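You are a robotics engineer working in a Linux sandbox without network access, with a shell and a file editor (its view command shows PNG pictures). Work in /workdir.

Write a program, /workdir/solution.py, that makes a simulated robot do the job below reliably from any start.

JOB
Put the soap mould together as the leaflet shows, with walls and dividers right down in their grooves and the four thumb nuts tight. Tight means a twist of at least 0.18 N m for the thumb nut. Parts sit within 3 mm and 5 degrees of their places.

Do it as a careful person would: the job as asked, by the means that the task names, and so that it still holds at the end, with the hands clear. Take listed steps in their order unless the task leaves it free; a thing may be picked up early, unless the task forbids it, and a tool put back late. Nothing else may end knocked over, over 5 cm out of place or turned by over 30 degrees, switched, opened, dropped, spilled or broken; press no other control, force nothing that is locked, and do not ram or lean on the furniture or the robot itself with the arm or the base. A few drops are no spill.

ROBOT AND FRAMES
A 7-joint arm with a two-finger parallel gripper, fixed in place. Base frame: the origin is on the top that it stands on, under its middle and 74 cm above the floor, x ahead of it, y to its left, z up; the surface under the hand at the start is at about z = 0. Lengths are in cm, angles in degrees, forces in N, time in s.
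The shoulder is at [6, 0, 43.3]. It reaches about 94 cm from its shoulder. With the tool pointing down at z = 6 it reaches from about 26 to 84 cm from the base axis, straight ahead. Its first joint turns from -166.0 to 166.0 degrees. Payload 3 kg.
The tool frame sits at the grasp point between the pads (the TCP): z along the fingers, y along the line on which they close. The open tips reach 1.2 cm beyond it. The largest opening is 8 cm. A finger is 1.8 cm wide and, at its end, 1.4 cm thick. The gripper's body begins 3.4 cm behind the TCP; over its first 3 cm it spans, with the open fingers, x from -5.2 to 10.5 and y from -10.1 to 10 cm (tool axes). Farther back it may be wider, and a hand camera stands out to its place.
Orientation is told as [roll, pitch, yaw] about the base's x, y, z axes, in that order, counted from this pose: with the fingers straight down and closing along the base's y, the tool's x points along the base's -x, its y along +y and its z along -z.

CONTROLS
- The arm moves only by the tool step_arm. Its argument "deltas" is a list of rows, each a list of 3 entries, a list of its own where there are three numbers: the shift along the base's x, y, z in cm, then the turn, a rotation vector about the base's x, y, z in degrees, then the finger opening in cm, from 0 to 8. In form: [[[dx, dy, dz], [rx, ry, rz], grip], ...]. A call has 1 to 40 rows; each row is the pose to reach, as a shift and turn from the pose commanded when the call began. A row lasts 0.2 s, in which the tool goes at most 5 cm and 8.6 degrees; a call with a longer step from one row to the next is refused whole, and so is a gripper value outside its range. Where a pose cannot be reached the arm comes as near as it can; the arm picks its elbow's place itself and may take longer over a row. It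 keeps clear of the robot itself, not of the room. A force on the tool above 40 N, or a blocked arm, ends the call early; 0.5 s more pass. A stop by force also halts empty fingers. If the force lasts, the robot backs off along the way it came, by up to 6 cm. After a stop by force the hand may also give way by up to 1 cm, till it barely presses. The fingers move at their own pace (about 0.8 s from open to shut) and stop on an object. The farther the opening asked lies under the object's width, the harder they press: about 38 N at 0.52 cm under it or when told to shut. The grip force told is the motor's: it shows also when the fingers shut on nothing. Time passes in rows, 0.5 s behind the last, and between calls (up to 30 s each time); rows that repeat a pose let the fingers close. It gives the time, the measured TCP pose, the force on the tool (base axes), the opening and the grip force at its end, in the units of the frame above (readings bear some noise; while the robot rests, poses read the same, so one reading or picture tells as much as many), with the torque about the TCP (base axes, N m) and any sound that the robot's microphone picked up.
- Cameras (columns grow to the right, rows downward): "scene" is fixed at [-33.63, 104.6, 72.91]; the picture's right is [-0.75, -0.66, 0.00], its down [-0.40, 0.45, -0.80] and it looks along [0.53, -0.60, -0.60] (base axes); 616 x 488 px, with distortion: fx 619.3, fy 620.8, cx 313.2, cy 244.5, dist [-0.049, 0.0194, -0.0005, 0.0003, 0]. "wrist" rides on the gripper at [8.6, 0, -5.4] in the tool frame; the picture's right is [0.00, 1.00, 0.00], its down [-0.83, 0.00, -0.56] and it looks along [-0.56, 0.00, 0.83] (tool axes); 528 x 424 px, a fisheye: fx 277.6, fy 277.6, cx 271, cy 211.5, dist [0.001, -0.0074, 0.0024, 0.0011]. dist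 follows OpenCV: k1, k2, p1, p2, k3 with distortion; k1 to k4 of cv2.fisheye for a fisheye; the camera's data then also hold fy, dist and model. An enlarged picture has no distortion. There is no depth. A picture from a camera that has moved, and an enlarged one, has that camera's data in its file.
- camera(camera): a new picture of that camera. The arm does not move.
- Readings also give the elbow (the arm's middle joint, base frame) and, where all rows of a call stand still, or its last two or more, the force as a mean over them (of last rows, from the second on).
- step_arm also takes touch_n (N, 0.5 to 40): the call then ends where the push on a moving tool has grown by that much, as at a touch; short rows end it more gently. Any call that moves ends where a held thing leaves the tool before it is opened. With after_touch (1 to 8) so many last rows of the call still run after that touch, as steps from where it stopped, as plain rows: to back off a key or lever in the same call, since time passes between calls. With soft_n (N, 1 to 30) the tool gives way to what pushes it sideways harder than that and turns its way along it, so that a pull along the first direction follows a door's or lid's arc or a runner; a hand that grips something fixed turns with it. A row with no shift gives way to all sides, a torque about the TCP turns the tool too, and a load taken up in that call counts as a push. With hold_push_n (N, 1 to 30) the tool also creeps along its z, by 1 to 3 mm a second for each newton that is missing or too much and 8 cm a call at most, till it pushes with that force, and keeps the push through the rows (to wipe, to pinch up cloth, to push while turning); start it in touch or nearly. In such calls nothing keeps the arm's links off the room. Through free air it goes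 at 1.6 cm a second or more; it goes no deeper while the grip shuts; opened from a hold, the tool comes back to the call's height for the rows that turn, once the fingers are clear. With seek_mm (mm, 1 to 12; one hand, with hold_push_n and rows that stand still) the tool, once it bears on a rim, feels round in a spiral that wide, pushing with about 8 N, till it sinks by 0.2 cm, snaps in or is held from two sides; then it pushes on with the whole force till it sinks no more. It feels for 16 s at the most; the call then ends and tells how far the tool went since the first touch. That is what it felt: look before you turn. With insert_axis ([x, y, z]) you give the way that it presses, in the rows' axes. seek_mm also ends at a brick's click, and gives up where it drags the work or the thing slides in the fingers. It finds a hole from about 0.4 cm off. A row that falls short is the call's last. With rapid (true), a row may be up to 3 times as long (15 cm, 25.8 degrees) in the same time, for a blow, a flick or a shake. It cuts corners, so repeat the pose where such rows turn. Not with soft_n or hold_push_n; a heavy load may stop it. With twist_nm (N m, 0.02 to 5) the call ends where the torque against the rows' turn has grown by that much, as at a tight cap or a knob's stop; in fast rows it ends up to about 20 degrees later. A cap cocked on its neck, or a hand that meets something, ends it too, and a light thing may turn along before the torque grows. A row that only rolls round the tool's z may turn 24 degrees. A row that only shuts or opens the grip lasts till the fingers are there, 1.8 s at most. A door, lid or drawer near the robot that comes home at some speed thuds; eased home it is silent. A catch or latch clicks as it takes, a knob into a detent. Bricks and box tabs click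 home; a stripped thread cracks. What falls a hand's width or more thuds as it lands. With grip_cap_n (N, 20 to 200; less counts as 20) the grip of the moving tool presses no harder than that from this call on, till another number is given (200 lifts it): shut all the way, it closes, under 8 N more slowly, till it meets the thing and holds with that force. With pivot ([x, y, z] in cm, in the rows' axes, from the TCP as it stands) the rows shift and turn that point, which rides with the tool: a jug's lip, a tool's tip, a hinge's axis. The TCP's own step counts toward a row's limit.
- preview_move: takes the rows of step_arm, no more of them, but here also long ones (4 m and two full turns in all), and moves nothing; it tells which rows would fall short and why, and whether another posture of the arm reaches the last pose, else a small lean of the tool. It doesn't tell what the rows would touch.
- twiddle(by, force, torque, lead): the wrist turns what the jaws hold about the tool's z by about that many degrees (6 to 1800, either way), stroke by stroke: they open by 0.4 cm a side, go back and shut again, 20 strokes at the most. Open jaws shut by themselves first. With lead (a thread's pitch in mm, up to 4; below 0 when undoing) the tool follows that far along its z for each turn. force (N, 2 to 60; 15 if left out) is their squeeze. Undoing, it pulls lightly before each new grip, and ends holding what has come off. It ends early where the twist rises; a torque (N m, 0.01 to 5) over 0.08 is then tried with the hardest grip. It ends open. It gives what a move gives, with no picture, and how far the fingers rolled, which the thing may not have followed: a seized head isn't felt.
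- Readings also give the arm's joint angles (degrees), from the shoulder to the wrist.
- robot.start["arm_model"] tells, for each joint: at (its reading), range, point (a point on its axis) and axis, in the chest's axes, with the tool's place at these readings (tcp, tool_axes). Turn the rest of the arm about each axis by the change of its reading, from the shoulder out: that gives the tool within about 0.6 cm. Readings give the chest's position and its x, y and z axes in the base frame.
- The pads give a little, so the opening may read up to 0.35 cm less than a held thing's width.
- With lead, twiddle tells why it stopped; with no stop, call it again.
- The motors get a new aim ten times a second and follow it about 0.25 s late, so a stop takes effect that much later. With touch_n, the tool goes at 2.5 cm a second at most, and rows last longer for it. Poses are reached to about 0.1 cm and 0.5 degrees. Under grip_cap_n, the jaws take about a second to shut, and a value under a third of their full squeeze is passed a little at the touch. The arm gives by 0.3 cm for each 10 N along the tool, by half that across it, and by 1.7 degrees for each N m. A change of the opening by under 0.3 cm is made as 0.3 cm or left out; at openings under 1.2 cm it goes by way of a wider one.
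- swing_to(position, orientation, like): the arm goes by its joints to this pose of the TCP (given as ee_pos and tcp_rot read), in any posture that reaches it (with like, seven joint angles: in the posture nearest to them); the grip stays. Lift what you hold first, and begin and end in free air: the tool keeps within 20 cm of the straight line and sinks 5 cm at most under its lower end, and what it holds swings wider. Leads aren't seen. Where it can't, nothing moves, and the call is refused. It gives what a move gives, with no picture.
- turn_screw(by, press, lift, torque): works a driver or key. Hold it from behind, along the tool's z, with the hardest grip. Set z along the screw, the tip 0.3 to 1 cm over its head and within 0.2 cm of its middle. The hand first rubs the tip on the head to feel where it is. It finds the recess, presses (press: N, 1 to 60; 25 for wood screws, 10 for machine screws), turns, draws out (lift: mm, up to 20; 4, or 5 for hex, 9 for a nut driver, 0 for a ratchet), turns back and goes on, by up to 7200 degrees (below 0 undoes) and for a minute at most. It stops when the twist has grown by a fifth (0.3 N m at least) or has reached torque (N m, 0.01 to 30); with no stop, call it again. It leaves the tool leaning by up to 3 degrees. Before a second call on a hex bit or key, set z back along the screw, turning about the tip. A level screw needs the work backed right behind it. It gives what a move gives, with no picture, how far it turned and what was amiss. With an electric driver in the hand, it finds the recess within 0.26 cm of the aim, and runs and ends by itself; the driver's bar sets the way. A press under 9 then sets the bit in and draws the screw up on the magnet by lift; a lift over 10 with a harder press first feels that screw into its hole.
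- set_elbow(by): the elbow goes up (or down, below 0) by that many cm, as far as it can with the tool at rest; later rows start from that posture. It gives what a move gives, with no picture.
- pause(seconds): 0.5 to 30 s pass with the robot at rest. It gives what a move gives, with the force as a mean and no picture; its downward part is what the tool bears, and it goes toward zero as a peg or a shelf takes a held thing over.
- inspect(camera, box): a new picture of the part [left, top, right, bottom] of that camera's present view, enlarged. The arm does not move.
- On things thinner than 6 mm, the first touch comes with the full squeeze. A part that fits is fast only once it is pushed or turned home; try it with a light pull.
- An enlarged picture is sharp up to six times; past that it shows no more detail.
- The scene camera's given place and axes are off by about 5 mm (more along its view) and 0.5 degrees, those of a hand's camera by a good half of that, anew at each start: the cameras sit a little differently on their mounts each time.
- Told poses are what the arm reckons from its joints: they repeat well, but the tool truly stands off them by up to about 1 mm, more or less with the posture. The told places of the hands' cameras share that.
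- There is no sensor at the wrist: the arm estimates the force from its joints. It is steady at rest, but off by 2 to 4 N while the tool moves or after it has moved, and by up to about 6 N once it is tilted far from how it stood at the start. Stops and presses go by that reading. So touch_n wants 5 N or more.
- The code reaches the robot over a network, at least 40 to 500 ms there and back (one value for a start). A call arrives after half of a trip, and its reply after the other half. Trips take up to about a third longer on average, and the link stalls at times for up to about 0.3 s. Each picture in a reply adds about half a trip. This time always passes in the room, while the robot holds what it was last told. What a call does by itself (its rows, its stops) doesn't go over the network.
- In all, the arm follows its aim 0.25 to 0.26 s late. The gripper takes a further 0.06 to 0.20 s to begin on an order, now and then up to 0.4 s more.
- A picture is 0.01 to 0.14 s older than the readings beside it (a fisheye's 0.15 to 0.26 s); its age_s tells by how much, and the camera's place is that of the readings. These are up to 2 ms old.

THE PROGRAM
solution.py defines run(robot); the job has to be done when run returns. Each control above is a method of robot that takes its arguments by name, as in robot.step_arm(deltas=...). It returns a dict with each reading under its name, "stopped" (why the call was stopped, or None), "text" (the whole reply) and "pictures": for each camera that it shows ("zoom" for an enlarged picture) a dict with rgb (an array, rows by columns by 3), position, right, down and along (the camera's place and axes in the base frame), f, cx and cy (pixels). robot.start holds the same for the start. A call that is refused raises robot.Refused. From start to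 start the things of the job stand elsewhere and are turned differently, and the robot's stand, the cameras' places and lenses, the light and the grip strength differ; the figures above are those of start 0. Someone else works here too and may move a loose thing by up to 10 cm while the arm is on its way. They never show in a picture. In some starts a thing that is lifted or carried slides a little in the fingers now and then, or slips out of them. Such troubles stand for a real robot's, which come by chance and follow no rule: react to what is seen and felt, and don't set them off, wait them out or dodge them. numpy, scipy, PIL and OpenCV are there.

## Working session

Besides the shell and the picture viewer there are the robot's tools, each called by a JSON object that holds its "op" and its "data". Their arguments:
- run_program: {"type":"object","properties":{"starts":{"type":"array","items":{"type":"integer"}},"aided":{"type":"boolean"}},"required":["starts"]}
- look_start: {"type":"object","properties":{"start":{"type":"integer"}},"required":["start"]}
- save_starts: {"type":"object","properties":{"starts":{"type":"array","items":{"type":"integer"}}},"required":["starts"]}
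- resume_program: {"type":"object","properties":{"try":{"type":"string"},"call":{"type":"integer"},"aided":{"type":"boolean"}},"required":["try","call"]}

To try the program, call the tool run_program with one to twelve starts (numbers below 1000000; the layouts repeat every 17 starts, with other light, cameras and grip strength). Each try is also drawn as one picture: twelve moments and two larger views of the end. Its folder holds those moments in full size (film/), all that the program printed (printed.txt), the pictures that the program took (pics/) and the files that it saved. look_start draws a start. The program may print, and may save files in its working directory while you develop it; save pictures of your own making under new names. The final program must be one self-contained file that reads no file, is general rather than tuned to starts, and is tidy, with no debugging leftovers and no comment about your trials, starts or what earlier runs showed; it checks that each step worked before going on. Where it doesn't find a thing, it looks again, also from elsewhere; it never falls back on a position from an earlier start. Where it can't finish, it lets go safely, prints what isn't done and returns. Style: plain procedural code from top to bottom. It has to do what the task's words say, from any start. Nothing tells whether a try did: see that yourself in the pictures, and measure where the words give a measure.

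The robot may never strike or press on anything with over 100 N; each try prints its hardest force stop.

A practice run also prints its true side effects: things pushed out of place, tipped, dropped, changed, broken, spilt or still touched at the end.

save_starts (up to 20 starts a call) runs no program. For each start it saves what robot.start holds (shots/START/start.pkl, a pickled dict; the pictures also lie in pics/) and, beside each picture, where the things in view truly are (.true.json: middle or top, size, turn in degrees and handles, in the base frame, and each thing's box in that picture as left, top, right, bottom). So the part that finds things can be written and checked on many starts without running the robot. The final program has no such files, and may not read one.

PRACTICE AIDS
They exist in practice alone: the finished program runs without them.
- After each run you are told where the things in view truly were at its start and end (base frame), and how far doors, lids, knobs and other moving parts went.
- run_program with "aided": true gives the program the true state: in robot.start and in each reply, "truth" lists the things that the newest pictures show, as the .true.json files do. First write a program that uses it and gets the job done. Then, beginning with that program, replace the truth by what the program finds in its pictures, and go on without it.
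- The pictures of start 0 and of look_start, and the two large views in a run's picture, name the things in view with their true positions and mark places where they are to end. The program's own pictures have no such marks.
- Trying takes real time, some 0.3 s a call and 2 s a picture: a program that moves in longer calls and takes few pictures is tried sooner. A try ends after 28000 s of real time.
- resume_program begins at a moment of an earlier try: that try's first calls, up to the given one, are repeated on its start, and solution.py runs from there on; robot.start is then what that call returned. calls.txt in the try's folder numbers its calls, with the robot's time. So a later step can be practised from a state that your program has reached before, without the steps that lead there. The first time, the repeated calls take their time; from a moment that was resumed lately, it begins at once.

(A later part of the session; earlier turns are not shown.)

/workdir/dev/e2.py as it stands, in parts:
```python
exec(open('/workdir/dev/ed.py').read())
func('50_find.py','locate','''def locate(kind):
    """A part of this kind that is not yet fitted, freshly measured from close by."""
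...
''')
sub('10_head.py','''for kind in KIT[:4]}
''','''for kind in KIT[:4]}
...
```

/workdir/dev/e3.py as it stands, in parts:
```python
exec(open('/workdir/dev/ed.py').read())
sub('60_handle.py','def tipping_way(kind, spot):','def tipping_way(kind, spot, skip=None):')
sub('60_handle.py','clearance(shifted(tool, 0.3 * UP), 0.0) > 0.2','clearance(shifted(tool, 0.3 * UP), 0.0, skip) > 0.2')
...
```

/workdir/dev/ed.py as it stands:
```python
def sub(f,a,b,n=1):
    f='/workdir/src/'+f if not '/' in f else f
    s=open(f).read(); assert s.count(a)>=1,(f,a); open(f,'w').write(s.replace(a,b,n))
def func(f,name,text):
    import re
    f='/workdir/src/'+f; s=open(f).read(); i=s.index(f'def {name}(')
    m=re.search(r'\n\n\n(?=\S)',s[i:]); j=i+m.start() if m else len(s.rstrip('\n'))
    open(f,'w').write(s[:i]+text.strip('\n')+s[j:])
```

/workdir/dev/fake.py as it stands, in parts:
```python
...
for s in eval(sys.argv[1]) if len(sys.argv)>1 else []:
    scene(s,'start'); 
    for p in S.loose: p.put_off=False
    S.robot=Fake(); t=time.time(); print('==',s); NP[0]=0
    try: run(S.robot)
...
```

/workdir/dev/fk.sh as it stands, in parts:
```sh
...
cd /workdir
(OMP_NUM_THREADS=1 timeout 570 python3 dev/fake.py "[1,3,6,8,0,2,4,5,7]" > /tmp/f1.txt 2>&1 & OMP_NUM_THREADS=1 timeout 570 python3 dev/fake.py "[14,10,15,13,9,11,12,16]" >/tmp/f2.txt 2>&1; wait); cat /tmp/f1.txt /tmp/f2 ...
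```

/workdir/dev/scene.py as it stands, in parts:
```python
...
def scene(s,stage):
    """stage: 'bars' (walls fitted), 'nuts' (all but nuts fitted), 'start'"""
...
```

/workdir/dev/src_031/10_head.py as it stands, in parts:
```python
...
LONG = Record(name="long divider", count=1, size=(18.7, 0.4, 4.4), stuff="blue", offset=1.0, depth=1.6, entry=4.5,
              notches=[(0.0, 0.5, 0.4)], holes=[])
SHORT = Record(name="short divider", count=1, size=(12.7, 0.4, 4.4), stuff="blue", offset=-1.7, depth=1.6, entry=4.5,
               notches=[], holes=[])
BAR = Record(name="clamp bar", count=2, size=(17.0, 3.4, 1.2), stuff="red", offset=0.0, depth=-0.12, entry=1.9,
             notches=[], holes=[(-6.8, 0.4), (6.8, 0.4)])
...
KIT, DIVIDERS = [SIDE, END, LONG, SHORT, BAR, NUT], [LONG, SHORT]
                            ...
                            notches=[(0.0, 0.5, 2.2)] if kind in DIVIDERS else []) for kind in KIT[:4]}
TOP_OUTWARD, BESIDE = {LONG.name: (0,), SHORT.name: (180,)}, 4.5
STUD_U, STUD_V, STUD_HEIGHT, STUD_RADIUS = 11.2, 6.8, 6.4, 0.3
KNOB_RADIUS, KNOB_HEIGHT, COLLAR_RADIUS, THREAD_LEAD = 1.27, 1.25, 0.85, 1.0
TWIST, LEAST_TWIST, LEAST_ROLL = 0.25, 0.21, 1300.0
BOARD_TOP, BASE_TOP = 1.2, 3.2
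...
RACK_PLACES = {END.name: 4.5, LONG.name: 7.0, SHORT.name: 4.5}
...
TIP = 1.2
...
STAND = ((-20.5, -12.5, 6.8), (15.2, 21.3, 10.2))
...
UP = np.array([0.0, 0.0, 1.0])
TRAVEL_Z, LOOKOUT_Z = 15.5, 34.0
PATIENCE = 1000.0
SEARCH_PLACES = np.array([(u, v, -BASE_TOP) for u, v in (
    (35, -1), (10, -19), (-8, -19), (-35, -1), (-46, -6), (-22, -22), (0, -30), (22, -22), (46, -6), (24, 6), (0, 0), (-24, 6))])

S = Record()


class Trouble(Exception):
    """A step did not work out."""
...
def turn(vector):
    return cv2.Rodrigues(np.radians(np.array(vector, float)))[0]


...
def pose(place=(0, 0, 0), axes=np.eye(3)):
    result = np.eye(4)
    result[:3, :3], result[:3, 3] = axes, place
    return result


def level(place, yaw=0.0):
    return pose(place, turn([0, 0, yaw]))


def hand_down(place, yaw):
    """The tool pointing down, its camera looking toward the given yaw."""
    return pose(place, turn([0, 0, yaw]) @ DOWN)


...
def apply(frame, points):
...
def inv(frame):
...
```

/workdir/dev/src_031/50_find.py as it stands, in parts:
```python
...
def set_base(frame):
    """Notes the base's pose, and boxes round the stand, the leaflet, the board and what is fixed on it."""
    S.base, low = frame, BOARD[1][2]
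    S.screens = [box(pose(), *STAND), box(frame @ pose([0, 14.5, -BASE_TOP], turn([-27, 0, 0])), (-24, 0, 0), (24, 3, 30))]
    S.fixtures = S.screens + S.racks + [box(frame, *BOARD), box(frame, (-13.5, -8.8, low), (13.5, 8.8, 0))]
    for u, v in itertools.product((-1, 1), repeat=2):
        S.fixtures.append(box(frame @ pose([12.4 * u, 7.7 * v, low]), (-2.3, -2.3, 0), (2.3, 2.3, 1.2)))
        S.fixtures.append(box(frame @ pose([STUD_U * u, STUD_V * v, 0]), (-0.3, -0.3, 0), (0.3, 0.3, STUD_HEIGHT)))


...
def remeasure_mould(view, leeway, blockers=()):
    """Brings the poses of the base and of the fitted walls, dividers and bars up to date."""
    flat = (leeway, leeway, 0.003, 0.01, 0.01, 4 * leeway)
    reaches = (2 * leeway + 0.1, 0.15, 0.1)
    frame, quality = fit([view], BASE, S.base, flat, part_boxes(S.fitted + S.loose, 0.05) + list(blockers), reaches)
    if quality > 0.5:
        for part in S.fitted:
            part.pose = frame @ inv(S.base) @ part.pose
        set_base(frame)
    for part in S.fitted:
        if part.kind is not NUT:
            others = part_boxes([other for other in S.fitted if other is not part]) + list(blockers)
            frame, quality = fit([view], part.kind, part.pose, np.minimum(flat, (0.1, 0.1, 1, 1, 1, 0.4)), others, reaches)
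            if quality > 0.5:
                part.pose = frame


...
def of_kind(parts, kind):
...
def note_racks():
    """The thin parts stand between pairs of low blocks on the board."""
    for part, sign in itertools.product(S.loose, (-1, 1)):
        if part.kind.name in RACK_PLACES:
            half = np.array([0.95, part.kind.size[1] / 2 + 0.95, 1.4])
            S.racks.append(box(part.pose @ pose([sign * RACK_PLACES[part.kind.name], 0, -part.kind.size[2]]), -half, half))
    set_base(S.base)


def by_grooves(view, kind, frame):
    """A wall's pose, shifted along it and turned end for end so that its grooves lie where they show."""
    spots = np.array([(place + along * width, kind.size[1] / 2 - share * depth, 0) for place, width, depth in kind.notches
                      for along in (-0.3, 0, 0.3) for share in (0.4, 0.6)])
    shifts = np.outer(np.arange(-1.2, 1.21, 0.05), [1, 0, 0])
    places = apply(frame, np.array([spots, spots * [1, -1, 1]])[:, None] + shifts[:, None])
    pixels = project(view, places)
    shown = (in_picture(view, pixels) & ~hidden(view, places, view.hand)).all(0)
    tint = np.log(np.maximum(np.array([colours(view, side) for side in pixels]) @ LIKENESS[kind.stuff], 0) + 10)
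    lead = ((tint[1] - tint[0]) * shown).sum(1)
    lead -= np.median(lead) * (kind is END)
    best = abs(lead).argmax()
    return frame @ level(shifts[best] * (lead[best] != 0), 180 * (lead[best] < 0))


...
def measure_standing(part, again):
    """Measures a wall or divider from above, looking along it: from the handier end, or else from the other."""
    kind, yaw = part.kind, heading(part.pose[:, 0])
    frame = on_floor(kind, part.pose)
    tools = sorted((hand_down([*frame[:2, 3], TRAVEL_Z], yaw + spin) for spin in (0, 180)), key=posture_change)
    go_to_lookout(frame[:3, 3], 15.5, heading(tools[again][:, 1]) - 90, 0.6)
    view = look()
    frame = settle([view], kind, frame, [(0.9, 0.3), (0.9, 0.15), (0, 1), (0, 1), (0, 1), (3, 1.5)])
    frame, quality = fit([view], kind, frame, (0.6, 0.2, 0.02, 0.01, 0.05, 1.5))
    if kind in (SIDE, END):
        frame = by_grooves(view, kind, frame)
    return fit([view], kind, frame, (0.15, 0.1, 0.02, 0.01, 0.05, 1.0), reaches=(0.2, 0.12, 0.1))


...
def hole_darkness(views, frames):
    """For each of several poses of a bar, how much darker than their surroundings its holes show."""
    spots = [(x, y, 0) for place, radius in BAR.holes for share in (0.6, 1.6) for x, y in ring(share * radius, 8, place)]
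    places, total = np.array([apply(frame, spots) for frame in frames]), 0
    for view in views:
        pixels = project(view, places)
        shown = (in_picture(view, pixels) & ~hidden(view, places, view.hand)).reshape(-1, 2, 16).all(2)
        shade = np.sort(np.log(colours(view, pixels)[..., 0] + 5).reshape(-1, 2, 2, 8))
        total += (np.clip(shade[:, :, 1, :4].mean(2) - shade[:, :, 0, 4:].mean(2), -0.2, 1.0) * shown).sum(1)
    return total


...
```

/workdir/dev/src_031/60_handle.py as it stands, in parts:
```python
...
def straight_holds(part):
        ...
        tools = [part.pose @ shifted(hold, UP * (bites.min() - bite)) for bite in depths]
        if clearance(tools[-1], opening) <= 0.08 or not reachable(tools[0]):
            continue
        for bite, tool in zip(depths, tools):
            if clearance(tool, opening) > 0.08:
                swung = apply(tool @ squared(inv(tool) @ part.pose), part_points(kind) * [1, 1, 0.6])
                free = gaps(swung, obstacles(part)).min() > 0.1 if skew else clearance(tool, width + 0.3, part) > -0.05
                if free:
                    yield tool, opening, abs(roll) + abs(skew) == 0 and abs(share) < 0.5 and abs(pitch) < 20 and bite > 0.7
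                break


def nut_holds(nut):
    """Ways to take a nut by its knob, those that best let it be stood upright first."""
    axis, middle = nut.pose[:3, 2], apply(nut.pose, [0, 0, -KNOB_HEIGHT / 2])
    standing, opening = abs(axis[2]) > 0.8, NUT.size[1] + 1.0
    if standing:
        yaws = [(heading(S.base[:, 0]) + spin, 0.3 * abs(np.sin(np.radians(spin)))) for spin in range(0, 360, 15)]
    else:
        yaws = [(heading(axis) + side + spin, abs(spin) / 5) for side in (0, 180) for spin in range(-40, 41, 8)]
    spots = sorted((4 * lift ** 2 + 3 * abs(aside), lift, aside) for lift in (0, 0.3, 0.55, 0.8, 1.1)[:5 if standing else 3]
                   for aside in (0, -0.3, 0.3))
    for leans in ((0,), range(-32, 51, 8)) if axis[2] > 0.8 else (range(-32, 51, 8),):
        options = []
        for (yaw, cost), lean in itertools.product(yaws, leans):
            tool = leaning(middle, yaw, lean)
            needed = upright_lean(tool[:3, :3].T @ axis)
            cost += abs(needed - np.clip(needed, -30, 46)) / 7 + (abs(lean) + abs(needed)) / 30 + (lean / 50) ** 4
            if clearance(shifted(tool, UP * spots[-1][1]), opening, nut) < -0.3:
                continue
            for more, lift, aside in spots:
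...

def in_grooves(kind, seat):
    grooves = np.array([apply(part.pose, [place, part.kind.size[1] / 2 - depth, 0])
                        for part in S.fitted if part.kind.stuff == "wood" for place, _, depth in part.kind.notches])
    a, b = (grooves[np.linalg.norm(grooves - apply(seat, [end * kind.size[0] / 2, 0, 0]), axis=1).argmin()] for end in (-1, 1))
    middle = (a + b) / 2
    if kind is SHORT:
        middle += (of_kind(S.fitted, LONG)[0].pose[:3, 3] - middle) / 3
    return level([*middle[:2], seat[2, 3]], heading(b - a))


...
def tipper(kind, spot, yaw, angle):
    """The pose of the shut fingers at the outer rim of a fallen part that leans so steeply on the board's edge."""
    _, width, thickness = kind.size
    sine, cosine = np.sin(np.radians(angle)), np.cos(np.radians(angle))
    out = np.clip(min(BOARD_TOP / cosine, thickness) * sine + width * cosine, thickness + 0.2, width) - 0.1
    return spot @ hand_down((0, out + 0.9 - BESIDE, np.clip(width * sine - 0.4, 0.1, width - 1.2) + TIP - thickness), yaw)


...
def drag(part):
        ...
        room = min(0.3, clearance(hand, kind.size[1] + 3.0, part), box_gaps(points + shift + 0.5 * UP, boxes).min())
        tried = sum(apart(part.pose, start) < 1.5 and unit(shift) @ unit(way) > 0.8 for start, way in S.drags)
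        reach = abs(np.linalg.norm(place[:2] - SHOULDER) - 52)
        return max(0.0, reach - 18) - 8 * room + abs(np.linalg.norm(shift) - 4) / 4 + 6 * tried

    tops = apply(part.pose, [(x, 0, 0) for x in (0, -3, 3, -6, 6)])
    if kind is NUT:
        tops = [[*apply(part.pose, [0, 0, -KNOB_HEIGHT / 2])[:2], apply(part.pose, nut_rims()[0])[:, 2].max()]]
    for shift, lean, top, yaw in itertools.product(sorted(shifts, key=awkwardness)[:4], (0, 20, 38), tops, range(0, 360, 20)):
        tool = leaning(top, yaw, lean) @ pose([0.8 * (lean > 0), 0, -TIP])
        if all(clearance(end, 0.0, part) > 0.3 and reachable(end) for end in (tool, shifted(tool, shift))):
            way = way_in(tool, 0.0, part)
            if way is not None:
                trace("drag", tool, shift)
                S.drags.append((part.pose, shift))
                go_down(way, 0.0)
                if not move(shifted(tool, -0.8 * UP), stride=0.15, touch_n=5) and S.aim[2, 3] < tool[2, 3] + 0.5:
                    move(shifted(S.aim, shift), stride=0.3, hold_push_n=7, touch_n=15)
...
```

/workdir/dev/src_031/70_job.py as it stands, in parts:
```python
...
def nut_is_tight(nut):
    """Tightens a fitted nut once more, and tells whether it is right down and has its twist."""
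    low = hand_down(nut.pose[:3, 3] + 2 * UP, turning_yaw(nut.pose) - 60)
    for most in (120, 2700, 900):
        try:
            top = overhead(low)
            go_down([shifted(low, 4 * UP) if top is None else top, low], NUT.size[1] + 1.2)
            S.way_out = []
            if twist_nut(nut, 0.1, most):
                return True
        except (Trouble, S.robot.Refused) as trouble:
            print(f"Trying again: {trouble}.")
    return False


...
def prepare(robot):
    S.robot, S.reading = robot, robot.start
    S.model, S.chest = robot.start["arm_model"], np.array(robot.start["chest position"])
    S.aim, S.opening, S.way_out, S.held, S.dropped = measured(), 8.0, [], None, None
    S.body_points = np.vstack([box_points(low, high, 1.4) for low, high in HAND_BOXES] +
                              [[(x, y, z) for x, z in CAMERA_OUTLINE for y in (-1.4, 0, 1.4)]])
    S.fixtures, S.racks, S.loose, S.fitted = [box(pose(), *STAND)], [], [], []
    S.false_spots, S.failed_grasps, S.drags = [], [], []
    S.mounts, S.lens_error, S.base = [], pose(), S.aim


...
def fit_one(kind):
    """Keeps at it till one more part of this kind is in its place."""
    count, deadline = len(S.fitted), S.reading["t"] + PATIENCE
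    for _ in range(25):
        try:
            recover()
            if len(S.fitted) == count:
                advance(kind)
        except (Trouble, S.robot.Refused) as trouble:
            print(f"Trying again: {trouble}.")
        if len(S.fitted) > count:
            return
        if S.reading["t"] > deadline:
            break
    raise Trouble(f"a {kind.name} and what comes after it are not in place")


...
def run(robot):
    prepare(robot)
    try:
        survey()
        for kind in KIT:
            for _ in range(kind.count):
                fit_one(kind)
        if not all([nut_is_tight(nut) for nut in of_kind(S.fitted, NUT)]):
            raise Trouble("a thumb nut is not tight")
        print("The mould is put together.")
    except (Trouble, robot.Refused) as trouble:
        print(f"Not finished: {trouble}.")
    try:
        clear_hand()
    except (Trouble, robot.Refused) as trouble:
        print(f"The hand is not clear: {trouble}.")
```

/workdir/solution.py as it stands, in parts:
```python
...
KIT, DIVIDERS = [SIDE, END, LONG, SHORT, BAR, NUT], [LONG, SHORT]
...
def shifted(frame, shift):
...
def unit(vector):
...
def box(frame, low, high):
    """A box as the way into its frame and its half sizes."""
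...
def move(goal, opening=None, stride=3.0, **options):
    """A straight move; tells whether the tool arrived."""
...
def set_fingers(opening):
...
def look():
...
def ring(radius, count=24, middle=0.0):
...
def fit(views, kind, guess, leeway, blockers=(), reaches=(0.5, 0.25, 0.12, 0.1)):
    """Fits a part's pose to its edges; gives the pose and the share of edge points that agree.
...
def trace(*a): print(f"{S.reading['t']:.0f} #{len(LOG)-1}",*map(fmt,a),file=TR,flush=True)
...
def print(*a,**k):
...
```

```bash
cd /workdir; python3 - <<'EOF'
exec(open('/workdir/dev/ed.py').read())
sub('dev/fake.py',"""    scene(s,'start'); 
    for p in S.loose: p.put_off=False
""","""    s,to=(s,None) if isinstance(s,int) else (s[0],s[1:])
    scene(s,'start')
    if to:
        M=level([to[0],to[1],3.2],to[2])@inv(S.base)
        for p in S.loose: p.pose=M@p.pose
        S.racks=[]; S.base=M@S.base; note_racks(); s=(s,to)
    for p in S.loose: p.put_off=p.doubtful=False
""")
EOF
(OMP_NUM_THREADS=1 timeout 570 python3 dev/fake.py "[(0,34,34.5,0),(1,44,34.5,0),(8,44,34.5,0),(3,39,34.5,0),(4,34.5,26,-90),(14,34,34.5,0),(2,39,34.5,0)]" > /tmp/f1.txt 2>&1 & OMP_NUM_THREADS=1 timeout 570 python3 dev/fake.py "[(5,34.5,46,-90),(6,39.5,36,-90),(7,34.5,-36,-90),(9,39,-34.5,180),(10,39,34.5,0),(11,39,34.5,0),(15,39,34.5,0)]" >/tmp/f2.txt 2>&1; wait); cat /tmp/f1.txt /tmp/f2.txt | sed 's/  */ /g; s/laid .*/L/' | cut -c1-120| tr '\n' ' ' | sed 's/==/\n==/g' | cut -c1-500
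```

```text
== (0, (34, 34.5, 0))  UNREACHABLE [18.2 12.9 4.4][180. -32. 180.] rise  L The mould is put together.  robot 1465 cpu 17 
== (1, (44, 34.5, 0))  L The mould is put together.  robot 1465 cpu 16 
== (8, (44, 34.5, 0)) Trying again: the clamp bar cannot be reached. Trying again: the clamp bar cannot be reached. Trying again: the clamp bar cannot be reached.  robot 414 cpu 28 
== (3, (39, 34.5, 0))  UNREACHABLE [27.8 34.5 14.1][-180. 12. -90.] rise  L  L The mould is put together.  robot 1506 cpu 16 
== (4, (34.5, 26, -90))  L  L  UNREACHABLE [27.7 14.8 12.6][180. 0. 14.] start_nut  UNREACHABLE [27.7 14.8 11.2][180. 0. 14.] start_nut  UNREACHABLE [27.7 14.8 11.2][180. 0. 144.] screw_on  UNREACHABLE [27.7 14.8 11.2][180. 0. 144.] start_nut  UNREACHABLE [27.7 14.8 11.2][180. 0. 144.] release  UNREACHABLE [27.7 14.8 11.2][180. 0. 144.] twist_nut  UNREACHABLE [27.7 14.8 11.4][180. 0. 144.] twist_nut  UNREACHABLE [27.7 14.8 15.5][180. 0. 144.] rise Trying again: the thumb nut cannot be reached. T
== (14, (34, 34.5, 0))  L  L  L The mould is put together.  robot 1548 cpu 29 
== (2, (39, 34.5, 0))  drag [84.1 31.7 2.6][180. -38. -0.] [-0. -7. 0.]  L The mould is put together.  robot 1496 cpu 24 
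== (5, (34.5, 46, -90)) Trying again: the clamp bar cannot be reached. Trying again: the clamp bar cannot be reached. Trying again: the clamp bar cannot be reached.  robot 452 cpu 36 /workdir/src/70_job.py:259: UserWarning: Gimbal lock detected. Setting third angle to zero since it is not possible to u  advance(kind) 
== (6, (39.5, 36, -90))  L  L  L The mould is put together.  robot 1547 cpu 25 
== (7, (34.5, -36, -90))  drag [ 32. -78.5 3.2][180. -20. -80.] [-7. 0. 0.]  drag [ 30.7 -77.6 3.5][-180. -20. -120.] [-5. 0. 0.]  drag [ 25.6 -77.5 3.5][-180. -20. -140.] [-4. 0. 0.]  drag [ 21.6 -77.5 3.5][-180. -20. -140.] [-4. 0. 0.]  L The mould is put together.  robot 1576 cpu 33 
== (9, (39, -34.5, 180)) The mould is put together.  robot 1421 cpu 13 
== (10, (39, 34.5, 0))  L  L  L The mould is put together.  robot 1546 cpu 21 
== (11, (39, 34.5, 0))  L  L  L The mould is put together.  robot 1543 cpu 23 
== (15, (39, 34.5, 0))  drag [84.4 32.7 3.3][180. -38. -0.] [-1.04 -3.86 0. ]  UNREACHABLE [84.3 32.7 2.6][180. -38. -0.] drag  L  L The mould is put together.  robot 1534 cpu 24 
```

```bash
cd /workdir; for f in $(grep -l "has slipped" runs/*/trace.txt); do grep -B4 "has slipped" $f | awk -v f=$(basename $(dirname $f)) '/gripped|confirm/{g=$1} /STOP/{s=$1" "$4" "$7" "$(NF-2)$(NF-1)$NF} /slipped/{print f,"grip",g,"|",s,"|",$1,$7,$8; s=""}'; done | cut -c1-140
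```

```text
020_start20 grip 156 | 172 step_arm row [27.64,35.12,12.16] | 174 side wall
020_start20 grip 513 | 517 step_arm row [10.54,49.15,11.05] | 518 clamp bar
020_start22 grip 72 | 76 step_arm row [32.39,21.96,12.4] | 77 side wall
020_start22 grip 91 | 102 step_arm row [41.18,39.94,14.55] | 103 side wall
020_start22 grip 122 | 124 step_arm row [32.41,59.96,8.1] | 126 side wall
021_start46 grip 134 | 138 step_arm row [32.57,54.92,13.1] | 140 side wall
021_start57 grip 180 | 184 step_arm row [58.02,32.64,8.15] | 185 side wall
022_start13 grip 868 | 872 step_arm row [29.11,75.46,11.75] | 874 clamp bar
022_start2 grip 324 | 327 step_arm row [34.56,66.1,8.07] | 329 end wall
022_start2 grip 346 | 351 step_arm row [34.36,66.14,13.56] | 352 end wall
022_start5 grip 197 | 197 step_arm row [7.48,48.09,10.62] | 200 side wall
024_start58 grip  | 319 step_arm row [34.7,50.32,11.07] | 323 end wall
024_start58 grip 595 | 595 step_arm row [33.54,-3.3,2.78] | 598 clamp bar
024_start63 grip 375 | 379 step_arm row [36.23,5.51,15.48] | 381 short divider
024_start66 grip  | 368 swing_to thing [19.26,57.34,15.52] | 371 short divider
024_start67 grip 288 | 294 swing_to thing [37.46,57.6,15.34] | 298 long divider
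029_start7 grip 358 | 364 step_arm row [10.29,65.95,15.46] | 365 side wall
030_start10 grip 340 | 344 step_arm row [12.86,63.19,13.83] | 346 side wall
030_start2 grip 147 | 152 step_arm row [39.45,3.61,15.52] | 154 short divider
031_start74 grip 486 | 489 step_arm row [0.29,40.26,6.51] | 491 clamp bar
031_start82 grip 507 | 517 step_arm row [9.4,53.76,15.48] | 519 thumb nut
```

```bash
cd /workdir; cat > /tmp/e.py <<'EOF'
exec(open('/workdir/dev/ed.py').read())
sub('10_head.py','''    (35, -1), (10, -19), (-8, -19), (-35, -1), (-46, -6), (-22, -22), (0, -30), (22, -22), (46, -6), (24, 6), (0, 0), (-24, 6))])
''','''    (35, -1), (10, -19), (-8, -19), (-35, -1), (-46, -6), (-22, -22), (0, -30), (22, -22), (46, -6),
    (24, 6), (0, 0), (-24, 6))])
''')
sub('10_head.py','''TRAVEL_Z, LOOKOUT_Z = 15.5, 34.0
PATIENCE = 1000.0
''','''
# Heights to travel and look round at, the seconds allowed for one part, and places to look at, given from the base.
TRAVEL_Z, LOOKOUT_Z = 15.5, 34.0
PATIENCE = 1000.0
''')
sub('10_head.py','''S = Record()
''','''# What is known of the robot and the work so far.
S = Record()
''')
sub('10_head.py','''TOP_OUTWARD, BESIDE = {LONG.name: (0,), SHORT.name: (180,)}, 4.5
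''','''TOP_OUTWARD, BESIDE = {LONG.name: (0,), SHORT.name: (180,)}, 4.5

# The studs, the nuts and their twist in N m, and the board under the base with its racks.
''')
sub('50_find.py','''    S.screens = [box(pose(), *STAND), box(frame @ pose([0, 14.5, -BASE_TOP], turn([-27, 0, 0])), (-24, 0, 0), (24, 3, 30))]
''','''    leaflet = frame @ pose([0, 14.5, -BASE_TOP], turn([-27, 0, 0]))
    S.screens = [box(pose(), *STAND), box(leaflet, (-24, 0, 0), (24, 3, 30))]
''')
sub('50_find.py','''            frame, quality = fit([view], part.kind, part.pose, np.minimum(flat, (0.1, 0.1, 1, 1, 1, 0.4)), others, reaches)
''','''            play = np.minimum(flat, (0.1, 0.1, 1, 1, 1, 0.4))
            frame, quality = fit([view], part.kind, part.pose, play, others, reaches)
''')
sub('50_find.py','''            S.racks.append(box(part.pose @ pose([sign * RACK_PLACES[part.kind.name], 0, -part.kind.size[2]]), -half, half))
''','''            foot = part.pose @ pose([sign * RACK_PLACES[part.kind.name], 0, -part.kind.size[2]])
            S.racks.append(box(foot, -half, half))
''')
sub('50_find.py','''    spots = np.array([(place + along * width, kind.size[1] / 2 - share * depth, 0) for place, width, depth in kind.notches
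                      for along in (-0.3, 0, 0.3) for share in (0.4, 0.6)])
''','''    spots = np.array([(place + along * width, kind.size[1] / 2 - share * depth, 0)
                      for place, width, depth in kind.notches for along in (-0.3, 0, 0.3) for share in (0.4, 0.6)])
''')
sub('50_find.py','''    spots = [(x, y, 0) for place, radius in BAR.holes for share in (0.6, 1.6) for x, y in ring(share * radius, 8, place)]
''','''    spots = [(x, y, 0) for place, radius in BAR.holes for share in (0.6, 1.6)
             for x, y in ring(share * radius, 8, place)]
''')
sub('60_handle.py','''                    yield tool, opening, abs(roll) + abs(skew) == 0 and abs(share) < 0.5 and abs(pitch) < 20 and bite > 0.7
''','''                    square = abs(roll) + abs(skew) == 0 and abs(pitch) < 20
                    yield tool, opening, square and abs(share) < 0.5 and bite > 0.7
''')
sub('60_handle.py','''    spots = sorted((4 * lift ** 2 + 3 * abs(aside), lift, aside) for lift in (0, 0.3, 0.55, 0.8, 1.1)[:5 if standing else 3]
                   for aside in (0, -0.3, 0.3))
''','''    lifts = (0, 0.3, 0.55, 0.8, 1.1) if standing else (0, 0.3, 0.55)
    spots = sorted((4 * lift ** 2 + 3 * abs(aside), lift, aside) for lift in lifts for aside in (0, -0.3, 0.3))
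''')
sub('60_handle.py','''    a, b = (grooves[np.linalg.norm(grooves - apply(seat, [end * kind.size[0] / 2, 0, 0]), axis=1).argmin()] for end in (-1, 1))
''','''    ends = apply(seat, [(share * kind.size[0], 0, 0) for share in (-0.5, 0.5)])
    a, b = (grooves[np.linalg.norm(grooves - end, axis=1).argmin()] for end in ends)
''')
sub('60_handle.py','''def in_grooves(kind, seat):
''','''def in_grooves(kind, seat):
    """A seat set right between the grooves that lie nearest to its ends."""
''')
sub('60_handle.py','''    return spot @ hand_down((0, out + 0.9 - BESIDE, np.clip(width * sine - 0.4, 0.1, width - 1.2) + TIP - thickness), yaw)
''','''    high = np.clip(width * sine - 0.4, 0.1, width - 1.2)
    return spot @ hand_down((0, out + 0.9 - BESIDE, high + TIP - thickness), yaw)
''')
sub('60_handle.py','''    for shift, lean, top, yaw in itertools.product(sorted(shifts, key=awkwardness)[:4], (0, 20, 38), tops, range(0, 360, 20)):
''','''    shifts.sort(key=awkwardness)
    for shift, lean, top, yaw in itertools.product(shifts[:4], (0, 20, 38), tops, range(0, 360, 20)):
''')
sub('70_job.py','''    S.robot, S.reading = robot, robot.start
''','''    S.robot, S.reading, S.mishaps = robot, robot.start, (Trouble, robot.Refused, ValueError)
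''')
sub('70_job.py','except (Trouble, S.robot.Refused) as trouble:','except S.mishaps as trouble:',9)
sub('70_job.py','except (Trouble, robot.Refused) as trouble:','except S.mishaps as trouble:',9)
sub('70_job.py','''    raise Trouble(f"a {kind.name} and what comes after it are not in place")''','''    raise Trouble(f"a {kind.name} could not be fitted")''')
sub('70_job.py','''        print(f"Not finished: {trouble}.")
''','''        left = [(kind.count - len(of_kind(S.fitted, kind)), kind.name) for kind in KIT]
        undone = [f"fit {count} x {name}" for count, name in left if count] + ["tighten the thumb nuts"]
        print(f"Not finished: {trouble}. Still to do: {', '.join(undone)}.")
''')
EOF
python3 /tmp/e.py
cat > dev/final.py <<'EOF'
import glob,ast,re,collections
src=''.join(open(f).read() for f in sorted(glob.glob('/workdir/src/*.py')))
out=''.join(l for l in src.splitlines(True) if not l.lstrip().startswith('trace(')).rstrip('\n')+'\n'
tree=ast.parse(out); open('/workdir/solution.py','w').write(out)
assert 'trace' not in out and 'fmt' not in out
print(len(out.splitlines()),'lines; long:',[i+1 for i,l in enumerate(out.splitlines()) if len(l)>120])
loads=collections.Counter(n.id for n in ast.walk(tree) if isinstance(n,ast.Name) and isinstance(n.ctx,ast.Load))
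tops=[n.name for n in tree.body if isinstance(n,(ast.FunctionDef,ast.ClassDef))]+[m.id for n in tree.body if isinstance(n,ast.Assign) for m in ast.walk(n) if isinstance(m,ast.Name) and isinstance(m.ctx,ast.Store)]+[a.asname or a.name for n in tree.body if isinstance(n,(ast.Import,ast.ImportFrom)) for a in n.names]
print('unused top:',[t for t in tops if not loads[t]])
import builtins
for f in tree.body:
    if isinstance(f,ast.FunctionDef):
        st={n.id for n in ast.walk(f) if isinstance(n,ast.Name) and isinstance(n.ctx,ast.Store)}|{n.arg for n in ast.walk(f) if isinstance(n,ast.arg)}|{n.name for n in ast.walk(f) if isinstance(n,(ast.FunctionDef,ast.ExceptHandler)) and n is not f and n.name}
        ld={n.id for n in ast.walk(f) if isinstance(n,ast.Name) and isinstance(n.ctx,ast.Load)}
        if st-ld-{'_'}: print('unused in',f.name,st-ld-{'_'})
        if ld-st-set(tops)-set(dir(builtins)): print('UNDEFINED in',f.name,ld-st-set(tops)-set(dir(builtins)))
print('blank runs',len(re.findall(r'\n\n\n\n',out)),[m for m in re.findall(r'[^\n]\n\n?(?:def |# ----)[^\n]*',out) if 'def ' in m and not m.startswith('-')][:5])
EOF
python3 dev/final.py
```

```text
1905 lines; long: []
unused top: ['run']
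unused in measure_standing {'quality'}
blank runs 0 ['s\n\ndef turn(vector):', 'e\n\ndef forward(joints):', 'g\n\ndef measured():', 's\n\ndef camera_view(picture):', 's\n\ndef prism_edges(corners, top, bottom, gap, closed=True):']
```

```bash
cd /workdir; python3 - <<'EOF'
exec(open('/workdir/dev/ed.py').read())
sub('50_find.py',"    frame, quality = fit([view], kind, frame, (0.6, 0.2, 0.02, 0.01, 0.05, 1.5))","    frame, _ = fit([view], kind, frame, (0.6, 0.2, 0.02, 0.01, 0.05, 1.5))")
EOF
cat > dev/hook_drop.py <<'EOF'

import os
RNG=np.random.default_rng(int.from_bytes(os.urandom(4),'little'))
_pick=pick; DONE=set(); CAP=1500; PATIENCE=600.
def pick(part,grasp):
    _pick(part,grasp)
    if part.kind in DIVIDERS and part.kind.name not in DONE:
        DONE.add(part.kind.name)
        way=unit((S.base[:3,3]-S.aim[:3,3])*[1,1,0])*RNG.choice([0,0,3,7,12])+np.r_[RNG.uniform(-2,2,2),0]
        move(shifted(S.aim,way)@pose(axes=turn([RNG.choice([-1,1])*RNG.uniform(3,9),0,RNG.uniform(-12,12)])))
        part.pose=S.aim@part.in_hand; S.held=None; set_fingers(3.0); S.dropped=part; S.way_out=[]; look()
        trace('DROPPED',part.kind.name,[(t['centre'],t['yaw'],t['tilt']) for t in S.truth or [] if t['name']==part.kind.name])
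        raise Trouble('dropped')
_fit_one=fit_one
def fit_one(kind):
    if kind is BAR: print('dividers in'); raise SystemExit
    try: _fit_one(kind)
    except SystemError: print('cap'); raise SystemExit
EOF
cat src/*.py dev/hooks.py dev/hook_drop.py > solution.py; python3 -c "import ast;ast.parse(open('solution.py').read())"
```

```text
(no output)
```

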